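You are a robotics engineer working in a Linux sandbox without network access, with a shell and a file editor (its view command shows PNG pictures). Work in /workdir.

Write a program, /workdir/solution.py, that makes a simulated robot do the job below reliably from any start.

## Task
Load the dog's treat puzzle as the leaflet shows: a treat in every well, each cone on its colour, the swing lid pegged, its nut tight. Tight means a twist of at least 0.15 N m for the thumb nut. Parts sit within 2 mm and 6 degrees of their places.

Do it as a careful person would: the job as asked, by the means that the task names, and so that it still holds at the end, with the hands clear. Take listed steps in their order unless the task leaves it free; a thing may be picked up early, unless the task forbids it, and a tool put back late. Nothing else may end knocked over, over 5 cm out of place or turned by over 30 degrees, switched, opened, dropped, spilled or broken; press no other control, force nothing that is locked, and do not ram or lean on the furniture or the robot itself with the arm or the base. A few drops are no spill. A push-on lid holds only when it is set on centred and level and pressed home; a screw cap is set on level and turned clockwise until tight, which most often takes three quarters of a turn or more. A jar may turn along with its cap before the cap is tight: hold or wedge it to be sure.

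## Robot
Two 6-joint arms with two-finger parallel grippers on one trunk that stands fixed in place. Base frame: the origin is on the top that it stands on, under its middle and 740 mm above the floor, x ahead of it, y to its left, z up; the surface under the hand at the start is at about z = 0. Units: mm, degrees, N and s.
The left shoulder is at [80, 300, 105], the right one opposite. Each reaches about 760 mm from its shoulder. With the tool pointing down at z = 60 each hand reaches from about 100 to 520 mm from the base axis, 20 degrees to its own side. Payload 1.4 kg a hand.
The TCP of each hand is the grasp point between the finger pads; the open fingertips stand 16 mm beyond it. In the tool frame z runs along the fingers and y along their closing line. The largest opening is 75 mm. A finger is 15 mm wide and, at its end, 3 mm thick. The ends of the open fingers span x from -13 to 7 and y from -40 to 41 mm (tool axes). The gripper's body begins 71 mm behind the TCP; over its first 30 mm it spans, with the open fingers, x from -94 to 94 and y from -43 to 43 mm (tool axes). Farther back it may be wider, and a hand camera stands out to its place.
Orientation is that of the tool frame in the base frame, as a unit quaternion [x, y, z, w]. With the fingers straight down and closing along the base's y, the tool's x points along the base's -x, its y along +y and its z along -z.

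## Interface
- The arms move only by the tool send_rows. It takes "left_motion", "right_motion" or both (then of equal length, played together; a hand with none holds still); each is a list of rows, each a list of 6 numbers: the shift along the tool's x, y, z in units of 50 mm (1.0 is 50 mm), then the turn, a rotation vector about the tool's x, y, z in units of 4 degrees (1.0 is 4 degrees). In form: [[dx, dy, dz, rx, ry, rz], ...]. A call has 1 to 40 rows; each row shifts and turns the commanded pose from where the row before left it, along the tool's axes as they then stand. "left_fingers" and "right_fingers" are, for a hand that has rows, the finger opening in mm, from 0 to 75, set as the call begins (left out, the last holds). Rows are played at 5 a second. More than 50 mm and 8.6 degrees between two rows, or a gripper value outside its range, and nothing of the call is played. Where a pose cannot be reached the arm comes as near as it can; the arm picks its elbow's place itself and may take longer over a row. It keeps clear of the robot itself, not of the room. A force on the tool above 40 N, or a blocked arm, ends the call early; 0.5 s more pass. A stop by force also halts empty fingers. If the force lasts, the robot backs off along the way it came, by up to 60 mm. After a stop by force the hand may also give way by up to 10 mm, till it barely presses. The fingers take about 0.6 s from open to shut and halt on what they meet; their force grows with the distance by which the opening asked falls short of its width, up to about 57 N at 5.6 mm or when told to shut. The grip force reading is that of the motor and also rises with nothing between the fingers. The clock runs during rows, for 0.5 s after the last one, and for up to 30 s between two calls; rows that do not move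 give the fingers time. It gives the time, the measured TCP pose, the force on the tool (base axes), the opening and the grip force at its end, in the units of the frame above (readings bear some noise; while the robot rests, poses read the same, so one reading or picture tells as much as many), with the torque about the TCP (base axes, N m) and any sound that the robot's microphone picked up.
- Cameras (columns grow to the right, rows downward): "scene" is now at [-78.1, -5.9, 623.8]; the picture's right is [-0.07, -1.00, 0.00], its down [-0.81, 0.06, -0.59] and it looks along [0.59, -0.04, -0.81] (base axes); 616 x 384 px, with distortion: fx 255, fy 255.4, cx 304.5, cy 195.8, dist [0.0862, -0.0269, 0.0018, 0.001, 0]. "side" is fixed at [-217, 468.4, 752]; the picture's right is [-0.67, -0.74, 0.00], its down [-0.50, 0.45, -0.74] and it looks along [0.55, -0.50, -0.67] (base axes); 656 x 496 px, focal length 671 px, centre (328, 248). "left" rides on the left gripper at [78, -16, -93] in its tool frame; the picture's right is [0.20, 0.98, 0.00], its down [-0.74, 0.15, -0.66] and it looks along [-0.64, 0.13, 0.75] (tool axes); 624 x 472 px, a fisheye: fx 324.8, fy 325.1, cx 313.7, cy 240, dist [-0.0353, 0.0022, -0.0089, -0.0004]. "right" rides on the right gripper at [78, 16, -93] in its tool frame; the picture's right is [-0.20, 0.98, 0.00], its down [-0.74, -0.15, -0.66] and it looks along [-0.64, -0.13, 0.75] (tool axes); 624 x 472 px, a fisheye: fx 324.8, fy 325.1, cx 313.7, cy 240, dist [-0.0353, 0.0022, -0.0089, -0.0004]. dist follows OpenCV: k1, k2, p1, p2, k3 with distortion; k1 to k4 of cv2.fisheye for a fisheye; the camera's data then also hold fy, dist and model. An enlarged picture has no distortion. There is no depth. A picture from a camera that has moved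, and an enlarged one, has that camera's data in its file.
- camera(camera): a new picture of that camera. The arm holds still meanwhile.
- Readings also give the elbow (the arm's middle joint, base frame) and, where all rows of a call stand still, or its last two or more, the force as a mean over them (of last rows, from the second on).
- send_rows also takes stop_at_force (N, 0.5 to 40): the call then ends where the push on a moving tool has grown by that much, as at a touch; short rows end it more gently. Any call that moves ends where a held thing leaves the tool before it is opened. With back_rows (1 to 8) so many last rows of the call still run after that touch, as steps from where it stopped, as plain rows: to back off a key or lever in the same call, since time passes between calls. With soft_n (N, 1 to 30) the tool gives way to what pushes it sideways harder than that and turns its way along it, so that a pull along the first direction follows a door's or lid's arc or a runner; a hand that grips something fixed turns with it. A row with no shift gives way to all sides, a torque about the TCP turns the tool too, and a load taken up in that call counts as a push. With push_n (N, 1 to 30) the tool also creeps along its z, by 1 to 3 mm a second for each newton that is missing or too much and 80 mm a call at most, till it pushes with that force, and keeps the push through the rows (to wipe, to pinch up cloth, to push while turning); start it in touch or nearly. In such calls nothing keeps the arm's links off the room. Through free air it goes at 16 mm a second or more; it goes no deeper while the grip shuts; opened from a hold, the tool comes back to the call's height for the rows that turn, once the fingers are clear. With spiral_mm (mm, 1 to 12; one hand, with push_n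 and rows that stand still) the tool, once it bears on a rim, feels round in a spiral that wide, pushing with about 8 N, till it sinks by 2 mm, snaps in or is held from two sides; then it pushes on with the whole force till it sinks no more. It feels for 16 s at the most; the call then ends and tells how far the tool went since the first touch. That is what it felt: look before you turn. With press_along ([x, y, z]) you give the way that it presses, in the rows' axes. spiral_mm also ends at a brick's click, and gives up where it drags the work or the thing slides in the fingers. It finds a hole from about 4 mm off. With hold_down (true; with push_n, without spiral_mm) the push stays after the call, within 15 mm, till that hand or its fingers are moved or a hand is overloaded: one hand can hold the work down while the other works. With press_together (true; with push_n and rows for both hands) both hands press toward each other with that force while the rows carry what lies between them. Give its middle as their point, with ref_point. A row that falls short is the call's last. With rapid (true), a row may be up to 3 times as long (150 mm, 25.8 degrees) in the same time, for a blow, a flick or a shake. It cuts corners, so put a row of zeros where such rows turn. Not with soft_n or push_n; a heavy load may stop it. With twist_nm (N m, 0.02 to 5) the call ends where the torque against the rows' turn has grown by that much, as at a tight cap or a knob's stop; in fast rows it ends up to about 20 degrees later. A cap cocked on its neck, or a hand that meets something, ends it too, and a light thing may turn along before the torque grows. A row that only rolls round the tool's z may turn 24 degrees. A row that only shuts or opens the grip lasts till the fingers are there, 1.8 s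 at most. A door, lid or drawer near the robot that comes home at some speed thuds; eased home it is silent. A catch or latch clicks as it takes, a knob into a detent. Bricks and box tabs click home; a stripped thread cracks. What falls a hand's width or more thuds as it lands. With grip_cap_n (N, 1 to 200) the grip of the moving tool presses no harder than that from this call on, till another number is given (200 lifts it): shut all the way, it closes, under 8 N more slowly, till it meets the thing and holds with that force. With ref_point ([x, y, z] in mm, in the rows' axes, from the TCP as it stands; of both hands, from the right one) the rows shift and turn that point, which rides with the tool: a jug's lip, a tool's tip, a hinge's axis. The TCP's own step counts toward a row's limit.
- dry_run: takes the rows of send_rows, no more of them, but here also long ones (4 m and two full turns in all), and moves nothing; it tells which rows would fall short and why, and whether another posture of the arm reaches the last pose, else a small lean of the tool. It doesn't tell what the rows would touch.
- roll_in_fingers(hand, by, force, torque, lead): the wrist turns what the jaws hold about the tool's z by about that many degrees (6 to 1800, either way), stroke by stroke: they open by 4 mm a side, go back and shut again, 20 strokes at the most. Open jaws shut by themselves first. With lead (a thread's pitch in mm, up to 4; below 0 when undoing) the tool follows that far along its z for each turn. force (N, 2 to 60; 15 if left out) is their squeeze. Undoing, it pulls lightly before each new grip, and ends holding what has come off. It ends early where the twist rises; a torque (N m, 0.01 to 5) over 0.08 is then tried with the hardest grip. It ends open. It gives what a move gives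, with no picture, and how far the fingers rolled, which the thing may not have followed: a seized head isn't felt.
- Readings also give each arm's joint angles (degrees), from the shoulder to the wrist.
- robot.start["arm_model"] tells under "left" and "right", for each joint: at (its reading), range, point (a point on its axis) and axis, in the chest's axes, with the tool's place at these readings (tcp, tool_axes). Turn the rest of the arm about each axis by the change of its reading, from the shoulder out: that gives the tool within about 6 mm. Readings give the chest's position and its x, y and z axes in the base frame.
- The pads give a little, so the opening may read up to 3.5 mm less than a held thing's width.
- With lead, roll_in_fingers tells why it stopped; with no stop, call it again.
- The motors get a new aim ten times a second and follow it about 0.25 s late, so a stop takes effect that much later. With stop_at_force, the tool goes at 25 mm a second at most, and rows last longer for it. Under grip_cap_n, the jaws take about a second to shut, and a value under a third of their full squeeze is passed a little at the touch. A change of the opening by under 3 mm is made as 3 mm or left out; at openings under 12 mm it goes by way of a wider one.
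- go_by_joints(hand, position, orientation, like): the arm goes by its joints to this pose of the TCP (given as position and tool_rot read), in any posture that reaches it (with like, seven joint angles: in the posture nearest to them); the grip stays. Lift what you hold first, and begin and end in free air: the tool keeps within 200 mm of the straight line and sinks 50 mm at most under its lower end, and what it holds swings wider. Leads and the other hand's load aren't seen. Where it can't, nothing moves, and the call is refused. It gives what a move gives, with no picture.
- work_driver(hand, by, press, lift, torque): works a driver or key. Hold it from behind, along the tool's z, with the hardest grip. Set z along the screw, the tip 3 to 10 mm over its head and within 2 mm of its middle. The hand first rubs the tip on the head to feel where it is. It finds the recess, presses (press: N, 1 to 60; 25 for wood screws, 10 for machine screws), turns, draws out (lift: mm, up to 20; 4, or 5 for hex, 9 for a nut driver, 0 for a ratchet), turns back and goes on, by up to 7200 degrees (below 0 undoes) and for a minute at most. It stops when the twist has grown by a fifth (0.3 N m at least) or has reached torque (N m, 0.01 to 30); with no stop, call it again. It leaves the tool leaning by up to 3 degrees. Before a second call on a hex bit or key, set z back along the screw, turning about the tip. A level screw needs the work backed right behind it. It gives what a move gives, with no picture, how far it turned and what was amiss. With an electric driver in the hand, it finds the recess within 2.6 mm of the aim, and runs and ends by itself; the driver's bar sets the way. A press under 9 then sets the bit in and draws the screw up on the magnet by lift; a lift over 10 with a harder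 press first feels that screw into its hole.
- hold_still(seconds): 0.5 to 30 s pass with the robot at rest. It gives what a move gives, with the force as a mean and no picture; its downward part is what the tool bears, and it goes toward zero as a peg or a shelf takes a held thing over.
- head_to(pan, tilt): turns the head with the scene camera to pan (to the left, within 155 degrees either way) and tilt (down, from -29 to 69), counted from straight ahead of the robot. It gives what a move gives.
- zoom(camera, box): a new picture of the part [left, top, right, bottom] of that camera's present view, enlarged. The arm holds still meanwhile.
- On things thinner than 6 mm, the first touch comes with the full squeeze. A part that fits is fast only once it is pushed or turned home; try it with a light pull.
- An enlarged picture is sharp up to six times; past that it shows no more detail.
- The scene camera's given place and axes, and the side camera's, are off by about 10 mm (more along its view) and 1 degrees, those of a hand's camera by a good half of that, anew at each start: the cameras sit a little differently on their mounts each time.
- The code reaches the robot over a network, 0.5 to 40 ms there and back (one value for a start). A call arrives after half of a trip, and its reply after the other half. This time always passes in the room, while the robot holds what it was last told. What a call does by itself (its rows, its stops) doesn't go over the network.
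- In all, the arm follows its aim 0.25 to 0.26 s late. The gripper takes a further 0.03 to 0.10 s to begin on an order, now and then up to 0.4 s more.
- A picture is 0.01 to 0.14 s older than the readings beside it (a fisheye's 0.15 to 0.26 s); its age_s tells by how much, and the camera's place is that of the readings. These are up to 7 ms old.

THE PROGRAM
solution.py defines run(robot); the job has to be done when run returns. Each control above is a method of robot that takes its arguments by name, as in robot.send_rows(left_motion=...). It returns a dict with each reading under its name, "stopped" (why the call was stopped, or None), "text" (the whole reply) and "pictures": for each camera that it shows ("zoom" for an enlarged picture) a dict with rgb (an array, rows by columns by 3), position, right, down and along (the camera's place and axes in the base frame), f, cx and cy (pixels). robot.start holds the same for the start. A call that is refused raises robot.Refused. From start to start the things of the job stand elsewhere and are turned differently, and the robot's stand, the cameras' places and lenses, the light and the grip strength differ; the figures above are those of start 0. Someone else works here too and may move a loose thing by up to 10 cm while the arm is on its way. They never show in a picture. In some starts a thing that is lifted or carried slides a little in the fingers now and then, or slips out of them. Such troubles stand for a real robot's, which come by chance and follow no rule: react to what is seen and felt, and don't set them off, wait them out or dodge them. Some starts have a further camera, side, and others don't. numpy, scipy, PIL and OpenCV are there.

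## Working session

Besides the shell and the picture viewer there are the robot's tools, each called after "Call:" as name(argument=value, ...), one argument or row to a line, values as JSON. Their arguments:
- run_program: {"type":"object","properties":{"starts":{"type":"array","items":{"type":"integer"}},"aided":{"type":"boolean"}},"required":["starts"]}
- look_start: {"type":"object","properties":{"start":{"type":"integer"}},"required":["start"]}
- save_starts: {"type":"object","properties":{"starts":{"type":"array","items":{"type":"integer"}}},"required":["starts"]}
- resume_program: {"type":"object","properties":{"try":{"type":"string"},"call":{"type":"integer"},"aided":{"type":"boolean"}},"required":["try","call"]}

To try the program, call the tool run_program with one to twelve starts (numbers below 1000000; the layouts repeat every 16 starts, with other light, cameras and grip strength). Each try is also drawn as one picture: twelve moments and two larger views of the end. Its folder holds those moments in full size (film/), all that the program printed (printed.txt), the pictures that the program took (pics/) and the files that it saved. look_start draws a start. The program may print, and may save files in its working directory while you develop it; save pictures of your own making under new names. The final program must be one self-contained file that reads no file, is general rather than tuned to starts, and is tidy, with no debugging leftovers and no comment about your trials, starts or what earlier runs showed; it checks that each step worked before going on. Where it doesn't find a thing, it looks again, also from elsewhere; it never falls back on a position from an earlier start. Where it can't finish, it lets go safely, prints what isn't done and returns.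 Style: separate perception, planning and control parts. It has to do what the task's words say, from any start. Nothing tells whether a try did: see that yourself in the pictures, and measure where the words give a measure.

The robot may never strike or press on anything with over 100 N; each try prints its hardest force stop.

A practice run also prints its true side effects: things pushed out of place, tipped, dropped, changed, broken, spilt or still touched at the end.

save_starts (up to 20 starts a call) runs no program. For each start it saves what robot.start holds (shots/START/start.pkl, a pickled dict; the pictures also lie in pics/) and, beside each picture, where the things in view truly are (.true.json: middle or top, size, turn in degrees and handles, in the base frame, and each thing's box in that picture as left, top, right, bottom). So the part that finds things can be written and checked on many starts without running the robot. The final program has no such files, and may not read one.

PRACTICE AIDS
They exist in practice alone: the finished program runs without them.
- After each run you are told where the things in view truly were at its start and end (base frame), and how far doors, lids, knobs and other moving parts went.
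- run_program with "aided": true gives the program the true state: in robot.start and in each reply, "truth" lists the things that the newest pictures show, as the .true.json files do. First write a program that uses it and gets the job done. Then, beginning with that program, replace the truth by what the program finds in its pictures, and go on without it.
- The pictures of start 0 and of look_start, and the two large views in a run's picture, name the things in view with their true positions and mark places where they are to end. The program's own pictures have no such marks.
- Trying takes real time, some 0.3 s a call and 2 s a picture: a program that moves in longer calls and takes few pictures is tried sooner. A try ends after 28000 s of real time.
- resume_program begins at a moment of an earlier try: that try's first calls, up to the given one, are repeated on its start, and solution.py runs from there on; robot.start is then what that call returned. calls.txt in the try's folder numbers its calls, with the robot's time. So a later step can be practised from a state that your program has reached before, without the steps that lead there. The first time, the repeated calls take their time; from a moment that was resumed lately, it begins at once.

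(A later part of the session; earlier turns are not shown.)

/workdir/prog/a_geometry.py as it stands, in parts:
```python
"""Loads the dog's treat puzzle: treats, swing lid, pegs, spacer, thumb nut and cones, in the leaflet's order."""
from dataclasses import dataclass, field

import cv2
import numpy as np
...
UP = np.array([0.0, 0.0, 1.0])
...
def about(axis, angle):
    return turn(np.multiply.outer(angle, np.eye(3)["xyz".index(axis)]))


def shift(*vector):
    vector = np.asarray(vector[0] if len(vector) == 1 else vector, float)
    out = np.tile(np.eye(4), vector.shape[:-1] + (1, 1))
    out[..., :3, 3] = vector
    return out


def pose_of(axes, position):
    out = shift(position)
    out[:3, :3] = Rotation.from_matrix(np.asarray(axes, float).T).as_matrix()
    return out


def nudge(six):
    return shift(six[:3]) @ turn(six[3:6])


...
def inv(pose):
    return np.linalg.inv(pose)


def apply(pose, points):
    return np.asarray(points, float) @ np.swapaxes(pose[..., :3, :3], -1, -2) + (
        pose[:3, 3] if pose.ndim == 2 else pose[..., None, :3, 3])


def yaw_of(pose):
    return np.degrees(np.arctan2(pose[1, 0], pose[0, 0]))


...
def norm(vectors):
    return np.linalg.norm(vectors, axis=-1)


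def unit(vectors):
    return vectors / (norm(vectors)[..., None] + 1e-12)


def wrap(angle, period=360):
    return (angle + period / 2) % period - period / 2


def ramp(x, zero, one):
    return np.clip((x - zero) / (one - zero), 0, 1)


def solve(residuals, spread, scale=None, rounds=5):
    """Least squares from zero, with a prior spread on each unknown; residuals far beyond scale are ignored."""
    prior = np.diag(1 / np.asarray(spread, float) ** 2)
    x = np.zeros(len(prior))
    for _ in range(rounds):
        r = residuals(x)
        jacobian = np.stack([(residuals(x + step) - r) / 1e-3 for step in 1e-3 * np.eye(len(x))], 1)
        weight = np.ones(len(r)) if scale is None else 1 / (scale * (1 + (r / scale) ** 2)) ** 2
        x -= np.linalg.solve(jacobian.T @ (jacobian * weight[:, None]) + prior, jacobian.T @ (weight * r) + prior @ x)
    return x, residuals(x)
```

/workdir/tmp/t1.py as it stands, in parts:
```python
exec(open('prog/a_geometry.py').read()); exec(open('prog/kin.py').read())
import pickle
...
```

```bash
cd /workdir && cat > prog/b_puzzle.py <<'EOF'
# ======================================================================================================================
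# The puzzle. A part's origin is the middle of its foot; the board's is the middle of its top.
# ======================================================================================================================

BOARD_SIZE, BOARD_TOP = (244.0, 156.0), 33.0
RINGS = {"red": (-75.0, -40.0), "yellow": (0.0, -40.0), "green": (75.0, -40.0)}
WELLS = (*RINGS.values(), (-48.0, 36.0), (48.0, 36.0))
WELL_RADIUS, WELL_DEPTH = 17.3, 24.0
STUD, STUD_HEIGHT = (0.0, 36.0), 32.0
PEG_HOLES = ((-90.0, 36.0), (90.0, 36.0))
TRAY_SIZE, TRAY_FLOOR, TRAY_RIM = (260.0, 240.0), 4.0, 12.0
LEAFLET_WIDTH = 400.0


def lathed(profile, sides=48):
    angles = np.arange(sides) * 2 * np.pi / sides
    return np.vstack([np.c_[r * np.cos(angles), r * np.sin(angles), np.full(sides, z)] for r, z in profile])


def slab(length, width, corner, profile):
    """A rounded rectangle; the profile gives the inset at each height."""
    points = lathed([(corner - inset, z) for inset, z in profile]) @ about("z", 3.75)[:3, :3]
    return points + np.sign(points) * [length / 2 - corner, width / 2 - corner, 0]


@dataclass(frozen=True, eq=False)
class Kind:
    name: str
    colour: str
    solids: tuple = ()      # corners of the convex pieces that give its outline
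    circles: tuple = ()     # (x, y, z, radius, what lies inside) on its flat top; below 0: what lies outside
    height: float = 0.0
    width: float = 0.0      # between the fingers
    grip: float = 0.0       # height of the fingertips over its foot
    squeeze: float = 20.0   # N
    period: float = 0.0     # turn after which it offers the fingers the same faces; 0 if it is round

    @property
    def points(self):
        return np.vstack(self.solids)


BOARD = Kind("board", "blue", circles=(
    *((x, y, 0, radius, colour) for colour, (x, y) in RINGS.items() for radius in (27.46, -23.25)),
    *((x, y, 0, WELL_RADIUS, "hole") for x, y in WELLS),
    *((x, y, 0, 6.4, "hole") for x, y in PEG_HOLES)))
TREAT = Kind("treat", "brown", (lathed([(11.4, 0), (12.4, 1.5), (12.4, 13.5), (11.4, 15)]),),
             height=15, width=25, grip=8.5, squeeze=5)
LID = Kind("swing lid", "orange", (slab(220, 45, 12, [(0.6, 0), (0, 0.6), (0, 10.4), (0.6, 11)]),),
           tuple((x, 0, 11, 5.6, "hole") for x in (-90, 0, 90)), height=11, width=45, grip=2.5, squeeze=30, period=180)
PEG = Kind("peg", "purple", (lathed([(10.15, 23), (11, 23.85), (11, 38), (8, 42)]), lathed([(5, 0), (6, 2), (6, 23)])),
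           height=42, width=22, grip=24)
SPACER = Kind("spacer", "black", (lathed([(16, 0), (16, 10)]),), height=10, width=32, grip=2.5)
NUT = Kind("thumb nut", "teal", tuple(lathed(profile, 8) @ about("z", 22.5)[:3, :3] for profile in (
    [(20, 0), (20, 11.5)], [(18, 11.5), (16.5, 21)])), height=21, width=37, grip=2.5, period=45)
CONES = {colour: Kind(colour + " cone", colour, (lathed([(22, 6), (22, 8), (18, 38), (10, 40)]), lathed([(16.5, 0), (16.5, 6)])),
                      height=40, width=42, grip=14) for colour in RINGS}
PARTS = (TREAT, LID, PEG, SPACER, NUT, *CONES.values())


@dataclass(eq=False)
class Thing:
    kind: Kind
    pose: np.ndarray

    @property
    def middle(self):
        return apply(self.pose, UP * self.kind.height / 2)


EOF
cat > prog/c_perception.py <<'EOF'
# ======================================================================================================================
# Perception
# ======================================================================================================================

COLOURS = {"blue": (212, 16, 0.22), "red": (2, 11, 0.33), "yellow": (46, 11, 0.48), "green": (125, 32, 0.2),
           "brown": (25, 7, 0.44), "orange": (24, 9, 0.55), "purple": (275, 28, 0.25), "teal": (178, 14, 0.3)}
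CONTRASTS = {"red": (1, 0, -1), "yellow": (0.7, 0.3, -1), "green": (0, 1, -1)}
SAMPLE = 0.5


class View:
    """A picture with its lens and its camera's pose."""

    def __init__(self, picture):
        self.image = np.asarray(picture["rgb"], np.float32)
        self.focal = np.array([picture["f"], picture.get("fy", picture["f"])], float)
        self.centre = np.array([picture["cx"], picture["cy"]]) - 0.5
        self.fisheye = picture.get("model") == "fisheye"
        self.distortion = picture.get("dist")
        self.pose = pose_of([picture["right"], picture["down"], picture["along"]], picture["position"])
        self.size = np.array(self.image.shape[1::-1])

    @property
    def eye(self):
        return self.pose[:3, 3]

    def _bend(self, xy):
        if self.distortion is None:
            return xy
        if self.fisheye:
            square = np.minimum(norm(xy), 1.45)[..., None] ** 2
            return xy * np.polyval([*self.distortion[3::-1], 1], square)
        k1, k2, p1, p2, k3 = self.distortion
        square = np.minimum(norm(xy) ** 2, 3)[..., None]
        return xy * np.polyval([k3, k2, k1, 1], square) + square * [p2, p1] + 2 * xy * (xy @ [p2, p1])[..., None]

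    def pixels(self, points):
        local = (np.asarray(points, float) - self.eye) @ self.pose[:3, :3]
        if self.fisheye:
            xy = unit(local[..., :2]) * np.arctan2(norm(local[..., :2]), local[..., 2])[..., None]
        else:
            xy = np.clip(local[..., :2] / np.maximum(local[..., 2:], 1e-6), -9, 9)
        return self._bend(xy) * self.focal + self.centre

    def rays(self, pixels):
        bent = (np.asarray(pixels, float) - self.centre) / self.focal
        xy = bent.copy()
        for _ in range(15):
            xy += 0.8 * (bent - self._bend(xy))
        depth = np.ones_like(xy[..., :1])
        if self.fisheye:
            xy, depth = unit(xy) * np.sin(norm(xy))[..., None], np.cos(norm(xy))[..., None]
        return unit(np.concatenate([xy, depth], -1)) @ self.pose[:3, :3].T

    def on_level(self, pixels, z):
        rays = self.rays(pixels)
        return self.eye + rays * ((z - self.eye[2]) / np.minimum(rays[..., 2:], -1e-3))

    def scale(self, point):
        """Pixels per mm at a point."""
        return self.focal[0] / norm(point - self.eye)

    def inside(self, pixels, border=5):
        return np.all((pixels > border) & (pixels < self.size - 1 - border), -1)

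    def sample(self, pixels):
        at = pixels.astype(np.float32)
        return cv2.remap(self.image, at[..., 0], at[..., 1], cv2.INTER_LINEAR)

    def cover(self, solids, grow=0):
        """The mask of what convex solids cover, grown by so many pixels."""
        mask = np.zeros(self.image.shape[:2], np.uint8)
        for solid in solids:
            cv2.fillConvexPoly(mask, cv2.convexHull(np.round(self.pixels(solid)).astype(np.int32)), 1)
        return cv2.dilate(mask, np.ones((2 * grow + 1,) * 2, np.uint8)) > 0


def likeness(rgb, colour):
    """From 0 to 1, how much each pixel is of that colour."""
    hue, saturation, value = np.moveaxis(cv2.cvtColor(np.asarray(rgb, np.float32) / 255, cv2.COLOR_RGB2HSV), -1, 0)
    if colour == "black":
        return ramp(value, 0.3, 0.2) * ramp(value * saturation, 0.1, 0.06)
    middle, width, least = COLOURS[colour]
    return (ramp(abs(wrap(hue - middle)), width + 3, width - 3) * ramp(saturation, least - 0.05, least + 0.05)
            * ramp(value, 0.04, 0.09))


# ---------------------------------------------------------------------------------------------- models fitted to edges

def ahead(rows, pixels):
    return np.roll(rows, -round(pixels / SAMPLE), axis=1)


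def slope(rows):
    return gaussian_filter1d(rows, 0.85 / SAMPLE, axis=1, order=1) / SAMPLE


def outline_strength(rows, colour):
    """How steep and how credible an edge from the colour out to anything else is, along each row of pixels."""
    if colour == "black":
        steep = slope(rows).mean(2)
        return steep, steep / (rows.mean(2) + 15) / 0.04, ramp(np.ptp(ahead(rows, -3), axis=2), 30, 18)
    steep, like = norm(slope(rows)), likeness(rows, colour)
    inner, outer = (sum(ahead(like, side * k) for k in (2, 3, 4)) / 3 for side in (-1, 1))
    return steep, steep / (rows.mean(2) + 25) / 0.04, inner * (1 - outer)


def circle_strength(rows, colour, feature):
    """The same for an edge from a hole or a printed ring out to a top of the colour."""
    like = likeness(rows, colour)
    bright = rows[..., 2 if colour == "blue" else 0]
    if feature == "hole":
        steep, inner = slope(bright), like if colour == "blue" else np.ones_like(like)
    else:
        steep, inner = -slope(rows @ np.float32(CONTRASTS[feature])), np.maximum(likeness(rows, feature), 0.6 * (1 - like))
    return steep, steep / (ahead(bright, 2.5) + 10) / 0.05, ahead(like, 2.5) * ahead(inner, -2)


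def find_edges(view, pixels, normals, reach, strength):
    """How far along each normal the best edge lies, and whether there is one."""
    steps = np.arange(-reach - 4, reach + 4.01, SAMPLE)
    line = pixels[:, None] + normals[:, None] * steps[:, None]
    across = normals[:, None, ::-1] * [-0.8, 0.8]
    steep, contrast, gate = strength(sum(view.sample(line + k * across) for k in (-1, 0, 1)) / 3)
    before, after = ahead(steep, -SAMPLE), ahead(steep, SAMPLE)
    score = np.minimum(contrast, 1 + 0.03 * contrast) * gate * ((steep >= before) & (steep > after))
    score = score * (abs(steps) <= reach) * (1 - 0.4 * abs(steps) / reach)
    best = np.arange(len(pixels)), score.argmax(1)
    between = 0.5 * (before - after)[best] / np.minimum((before - 2 * steep + after)[best], -1e-6)
    return steps[best[1]] + SAMPLE * np.clip(between, -1, 1), score[best] > 0.3


def outline(view, pose, solids, count=130):
    """Points on the outline of convex solids, each with a neighbour along it and one toward the inside."""
    eye = apply(inv(pose), view.eye)
    forward = unit(view.pose[:3, 2] @ pose[:3, :3] + unit(solids[0].mean(0) - eye))
    right = unit(np.cross(view.pose[:3, 1] @ pose[:3, :3], forward))

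    def flat(points):
        local = (points - eye) @ np.array([right, np.cross(forward, right), forward]).T
        return np.float32(1000 * local[:, :2] / np.maximum(local[:, 2:], 1))

    hulls = [solid[cv2.convexHull(flat(solid), returnPoints=False).ravel()] for solid in solids]
    out = []
    for hull in hulls:
        loop = np.vstack([hull, hull[:1]])
        run = np.r_[0, np.cumsum(norm(np.diff(flat(loop), axis=0)))]
        at = (np.arange(count) + 0.5) / count * run[-1]
        edge = np.searchsorted(run, at) - 1
        along = loop[edge + 1] - loop[edge]
        points = loop[edge] + along * ((at - run[edge]) / np.diff(run)[edge])[:, None]
        free = np.ones(count, bool)
        for other in (flat(other) for other in hulls if other is not hull):
            free &= [cv2.pointPolygonTest(other, point.tolist(), True) < -2 for point in flat(points)]
        out.append(np.stack([points, points + 0.1 * unit(along), points + 0.02 * (hull.mean(0) - points)])[:, free])
    return np.concatenate(out, 1)


def circle(x, y, z, radius):
    """The same three sets of points for a circle; with a radius below 0 its outside counts as the inside."""
    out = lathed([(1, 0)], int(20 + abs(radius)))
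    points = out * abs(radius) + [x, y, z]
    return np.stack([points, points + 0.1 * np.cross(UP, out), points - 0.1 * np.sign(radius) * out])


def match_edges(view, kind, pose, reach, hidden=None):
    """Model points with the pixel and normal of the edge found for each, and how many were looked for."""
    groups = [(circle(*where), partial(circle_strength, colour=kind.colour, feature=feature))
              for *where, feature in kind.circles]
    if kind.solids:
        groups.append((outline(view, pose, kind.solids), partial(outline_strength, colour=kind.colour)))
    found, sought = [np.zeros((0, 7))], 0
    for points, strength in groups:
        pixels, along, inward = view.pixels(apply(pose, points))
        normals = unit((along - pixels)[:, ::-1] * [1, -1])
        normals *= np.sign(np.sum(normals * (pixels - inward), 1))[:, None]
        seen = view.inside(pixels)
        if hidden is not None:
            seen[seen] = ~hidden[tuple(np.round(pixels[seen]).astype(int).T[::-1])]
        if seen.any():
            offset, there = find_edges(view, pixels[seen], normals[seen], reach, strength)
            found.append(np.c_[points[0, seen], pixels[seen] + offset[:, None] * normals[seen], normals[seen]][there])
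            sought += seen.sum()
    return np.vstack(found), sought


@dataclass
class Fit:
    pose: np.ndarray
    edges: int      # edge points that agree with the pose
    share: float    # their share of those looked for


def fit(view, kind, guess, spread, reach, hidden=None):
    """Moves a model from the guess onto the picture's edges, looking for them up to reach mm away."""
    pivot = UP * kind.height / 2
    pose, reach = guess, max(2.0, reach * view.scale(guess[:3, 3]))
    x = np.zeros(6)
    for reach in np.geomspace(reach, 2.0, 2 + int(1.5 * np.log2(reach))):
        found, sought = match_edges(view, kind, pose, reach, hidden)

        def placed(x):
            return guess @ shift(pivot) @ nudge(x) @ shift(-pivot)

        def misses(x):
            return np.sum((view.pixels(apply(placed(x), found[:, :3])) - found[:, 3:5]) * found[:, 5:], 1)

        x, left = solve(misses, spread, scale=0.5 * reach, start=x, rounds=4)
        pose = placed(x)
    edges = int(np.sum(abs(left) < max(0.8, 0.3 * view.scale(pose[:3, 3]))))
    return Fit(pose, edges, edges / max(sought, 1))


# ------------------------------------------------------------------------------------------------ searching the table

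class Plan:
    """A picture as seen from above on one level, within a box (x from, x to, y from, y to)."""
    CELL = 2.5

    def __init__(self, view, box, z):
        self.z = z
        self.x, self.y = np.meshgrid(np.arange(*box[:2], self.CELL), np.arange(*box[2:], self.CELL), indexing="ij")
        pixels = view.pixels(np.dstack([self.x, self.y, np.full_like(self.x, z)]))
        self.image, self.seen = view.sample(pixels), view.inside(pixels)

    def within(self, pose, size):
        local = apply(inv(pose), np.dstack([self.x, self.y, self.x * 0]))
        return np.all(abs(local[..., :2]) < np.divide(size, 2), -1)

    def search(self, layers, template, radius, yaws):
        """The pose where template(u, v), one weight per layer, scores best, and that score."""
        half = int(radius / self.CELL)
        grid = np.dstack(np.mgrid[-half:half + 1, -half:half + 1]) * self.CELL
        layers = [np.pad(np.float32(layer * self.seen), half) for layer in layers]
        best = None, -np.inf
        for yaw in yaws:
            weights = template(*np.moveaxis(grid @ about("z", yaw)[:2, :2], -1, 0))
            score = sum(cv2.matchTemplate(layer, np.float32(weight), cv2.TM_CCORR) for layer, weight in zip(layers, weights))
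            at = np.unravel_index(score.argmax(), score.shape)
            if score[at] > best[1]:
                best = shift(self.x[at], self.y[at], self.z) @ about("z", yaw), score[at]
        return best


def search_board(view, box):
    plan = Plan(view, box, BOARD_TOP)
    blue, brightness = likeness(plan.image, "blue"), plan.image[..., 2]
    holes = blue * ramp(brightness / (cv2.morphologyEx(brightness, cv2.MORPH_CLOSE, np.ones((17, 17))) + 1), 0.8, 0.55)
    pale = (1 - blue) * ramp(plan.image[..., 0], 50, 90) * ramp(np.ptp(plan.image, axis=2) / (plan.image.max(2) + 1), 0.5, 0.4)

    def template(u, v):
        top = (abs(u) < BOARD_SIZE[0] / 2) & (abs(v) < BOARD_SIZE[1] / 2)
        wells = sum(np.hypot(u - x, v - y) < WELL_RADIUS for x, y in WELLS)
        lid = (abs(u) < 110) & (abs(v - STUD[1]) < 22)
        return [0.15 * top, -0.25 * top, wells, 0.3 * lid,
                *(5.0 * (abs(np.hypot(u - x, v - y) - 25.5) < 3.5) for x, y in RINGS.values())]

    layers = [blue, pale, holes, likeness(plan.image, "orange"), *(likeness(plan.image, colour) for colour in RINGS)]
    return plan.search([cv2.GaussianBlur(layer, (0, 0), 1) for layer in layers], template, 148, np.arange(0, 360, 6))[0]


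def search_furniture(view, box, board):
    """The middle of the leaflet's foot, its x pointing away from the robot, and the two trays."""
    plan = Plan(view, box, TRAY_RIM / 2)
    light = cv2.GaussianBlur(np.log(plan.image.mean(2) + 15), (0, 0), 0.7)
    along_x, along_y = np.gradient(light)
    clear = ~plan.within(board @ shift(0, 0, -BOARD_TOP), np.add(BOARD_SIZE, 30))
    busy = ramp(np.hypot(along_x, along_y), 0.01, 0.06) * clear
    ink = clear * ramp(cv2.morphologyEx(light, cv2.MORPH_BLACKHAT, np.ones((9, 9))), 0.1, 0.4)
    pictured = clear * likeness(plan.image, "blue")

    def sheet(u, v):
        wide = abs(v) < LEAFLET_WIDTH / 2
        return [10.0 * wide * (abs(u) < 3), wide * (u > 10) * (u < 150) - 1.0 * wide * (u < 0) * (u > -25),
                wide * (u > 15) * (u < 130) * 0.5 - 2.0 * wide * (u < 5) * (u > -100)]

    leaflet = plan.search([ramp(along_x, 0.005, 0.04) * clear, ink, pictured], sheet, 250, np.arange(-20, 21, 2))[0]
    busy *= ~plan.within(leaflet @ shift(250, 0, 0), (510, LEAFLET_WIDTH + 150))

    def rim(u, v):
        out = np.maximum(abs(u) - TRAY_SIZE[0] / 2, abs(v) - TRAY_SIZE[1] / 2)
        return [1.0 * (abs(out + 2) < 4) - 0.5 * (abs(abs(out + 2) - 13) < 4)]

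    trays = []
    for _ in range(2):
        trays.append(plan.search([busy], rim, 200, np.arange(0, 180, 2))[0])
        busy *= ~plan.within(trays[-1], np.add(TRAY_SIZE, 10))
    return leaflet, trays


def find_parts(view, kind, level):
    """Rough poses of patches with the colour and size of a kind, best first; level(point) is what things stand on."""
    patches = cv2.morphologyEx(np.uint8(likeness(cv2.GaussianBlur(view.image, (0, 0), 1), kind.colour) > 0.5),
                               cv2.MORPH_OPEN, np.ones((3, 3)))
    body = kind.solids[0]
    found = []
    for contour in cv2.findContours(patches, cv2.RETR_EXTERNAL, cv2.CHAIN_APPROX_NONE)[0]:
        hull = cv2.convexHull(contour)
        area = cv2.contourArea(hull)
        if area < 25 or not view.inside(contour, 0).all():
            continue
        rough = view.on_level(contour[:, 0].mean(0), body[:, 2].mean())
        floor = level(rough)
        edge = np.float32(view.on_level(hull[:, 0], floor + body[:, 2].mean())[:, :2])
        if np.ptp(edge, axis=0).max() > 400:
            continue
        (x, y), (length, width), yaw = cv2.minAreaRect(edge)
        pose = shift(x, y, floor) @ about("z", yaw if length > width else yaw + 90)
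        expected = cv2.convexHull(np.float32(view.pixels(apply(pose, body))))
        overlap = cv2.intersectConvexConvex(expected, np.float32(hull))[0]
        agreement = overlap / (area + cv2.contourArea(expected) - overlap) * cv2.contourArea(contour) / area
        if agreement > 0.45:
            found.append((agreement, pose))
    return sorted(found, key=lambda entry: -entry[0])


def find_fingertips(views, mount):
    """The pixels of the open fingertips, from pictures of one hand camera with different backgrounds."""
    brightest = np.max([cv2.GaussianBlur(view.image.max(2), (0, 0), 0.6) for view in views], 0)
    tool, fine, half = views[0].pose @ inv(mount), 4, 48
    tips = []
    for side in (-1, 1):
        guess, beyond = views[0].pixels(apply(tool, [[0, side * 38.5, 16], [0, side * 38.5, 17]]))
        outward, corner = unit(beyond - guess), np.round(guess).astype(int) - half
        patch = brightest[corner[1]:corner[1] + 2 * half, corner[0]:corner[0] + 2 * half]
        patch = cv2.resize(patch, None, fx=fine, fy=fine, interpolation=cv2.INTER_CUBIC)
        _, labels, sizes, _ = cv2.connectedComponentsWithStats(np.uint8(patch < np.percentile(patch, [4, 75]).mean()))
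        finger = (np.argwhere(labels == 1 + sizes[1:, 4].argmax())[:, ::-1] + 0.5) / fine - 0.5 + corner
        end = np.sort(finger @ outward)[-6:].mean()
        middle = finger[finger @ outward > end - 3].mean(0)
        tips.append(middle + outward * (end - middle @ outward))
    return np.array(tips)


EOF
python3 - <<'EOF'
import re
p='prog/a_geometry.py'; s=open(p).read()
s=s.replace("from dataclasses import dataclass, field\n","from dataclasses import dataclass, field\nfrom functools import partial\n")
s=s.replace('''def solve(residuals, spread, scale=None, rounds=5):
    """Least squares from zero, with a prior spread on each unknown; residuals far beyond scale are ignored."""''','''def solve(residuals, spread, scale=None, start=0.0, rounds=5):
    """Least squares, each unknown expected within its spread of zero; residuals far beyond scale are ignored."""''')
s=s.replace("    x = np.zeros(len(prior))\n","    x = np.zeros(len(prior)) + start\n")
open(p,'w').write(s)
EOF
cat > dev.py <<'EOF'
import glob, json, pickle, sys, time
from PIL import Image
for _f in sorted(glob.glob('/workdir/prog/[a-z]_*.py')): exec(compile(open(_f).read(), _f, 'exec'))
np.set_printoptions(precision=2, suppress=True, linewidth=170)
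def load(path):
    d = json.load(open(path + '.json')); d['rgb'] = np.array(Image.open(path + '.png').convert('RGB')); return View(d)
def dots(im, px, c, r=0):
    for p in np.reshape(px, (-1, 2)):
        if np.abs(p).max() < 5000: cv2.circle(im, tuple(np.round(p).astype(int).tolist()), r, c, -1)
def rect(T, size, n=40):
    t = np.linspace(-1, 1, n); o = np.ones(n)
    return apply(T, np.c_[np.r_[t, t, o, -o] * size[0] / 2, np.r_[o, -o, t, t] * size[1] / 2, np.zeros(4 * n)])
def sheet(ims, cols, name='tmp/m.png'):
    h = max(i.shape[0] for i in ims); w = max(i.shape[1] for i in ims); rows = -(-len(ims) // cols)
    out = np.zeros((rows * h, cols * w, 3), np.uint8)
    for k, i in enumerate(ims): out[k // cols * h:k // cols * h + i.shape[0], k % cols * w:k % cols * w + i.shape[1]] = i
    Image.fromarray(out).save(name)
NAMES = {'round dog treat': 'treat', 'locking peg': 'peg', 'spacer ring': 'spacer', 'red hiding cone': 'red cone', 'green hiding cone': 'green cone', 'yellow hiding cone': 'yellow cone'}
EOF
cat > tmp/t2.py <<'EOF'
exec(open('dev.py').read())
BOX=(-60,760,-620,640)
for s in sorted(int(p.split('/')[1]) for p in glob.glob('shots/*')):
    v=load(f'shots/{s}/pics/000_scene'); T=json.load(open(f'shots/{s}/pics/000_scene.true.json'))['things']
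    t0=time.time(); B=search_board(v,(60,560,-350,400)); t1=time.time(); L,tr=search_furniture(v,BOX,B); t2=time.time()
    b=[t for t in T if t['name']=='puzzle board'][0]; off=B[:2,3]-b['centre'][:2]
    out=f"{s} board {off.round()} {wrap(yaw_of(B)-b['yaw']):.0f} leaflet {L[:2,3]} {yaw_of(L):.0f} trays"
    for t in T:
        if 'tray' in t['name']:
            k=min(tr,key=lambda P:norm(P[:2,3]-t['centre'][:2])); out+=f" {(k[:2,3]-t['centre'][:2]-off).round()} {wrap(yaw_of(k)-t['yaw'],180):.0f}"
    print(out,'%.1f %.1f'%(t1-t0,t2-t1))
EOF
python3 tmp/t2.py
```

```text
0 board [ 2. 21.] -3 leaflet [ -57.5 -195. ] 0 trays [4. 2.] -1 [ 16. 608.] 10 0.8 0.7
1 board [-18.  -4.] 0 leaflet [495.   37.5] 4 trays [6. 4.] 2 [-2. -6.] 2 0.8 0.7
2 board [ -1. -15.] 1 leaflet [517.5 -80. ] 0 trays [5. 4.] -2 [-2. -2.] -2 0.8 0.7
3 board [12.  8.] 0 leaflet [-45. 375.] 0 trays [-2. -1.] 1 0.8 0.7
4 board [-15.   9.] 2 leaflet [497.5   0. ] 0 trays [-5. -4.] 2 [6. 6.] 2 0.8 0.7
5 board [-6.  6.] 1 leaflet [500. -55.] -2 trays [ 6. -6.] -2 [-266. -111.] -87 0.8 0.7
6 board [-43.  -8.] 1 leaflet [455.  -87.5] -2 trays [-2. -6.] 0 [-7.  6.] 2 0.8 0.7
7 board [23.  0.] -1 leaflet [ -40.  -337.5] 0 trays [-6.  8.] 2 [ -6. 598.] 2 0.8 0.7
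8 board [-12.   1.] 0 leaflet [450.  -87.5] 2 trays [ 4. -4.] -2 [-8.  9.] 2 0.8 0.7
9 board [-4. -8.] -4 leaflet [460. -90.] -6 trays [12.  3.] -2 [-8.  6.] -1 0.8 0.7
10 board [-14. -12.] -2 leaflet [507.5  77.5] 2 trays [10. -0.] 1 0.8 0.7
11 board [  4. -12.] 0 leaflet [520.  -27.5] -4 trays [-4.  2.] 2 [ 6. -6.] -1 0.8 0.7
12 board [-12. -14.] -2 leaflet [502.5 137.5] -4 trays [   0. -592.] -3 [-3. -0.] -2 0.8 0.7
13 board [  6. -20.] -1 leaflet [530. -40.] 4 trays [-6. -0.] 2 [ 6. -2.] 0 0.8 0.7
14 board [ 6. 12.] 1 leaflet [517.5  82.5] -2 trays [-1.  1.] 2 [ 2. -4.] 2 0.8 0.7
15 board [ -8. -11.] 3 leaflet [500.  -52.5] 0 trays [   6. -579.] 0 [6. 3.] 1 0.8 0.8
```

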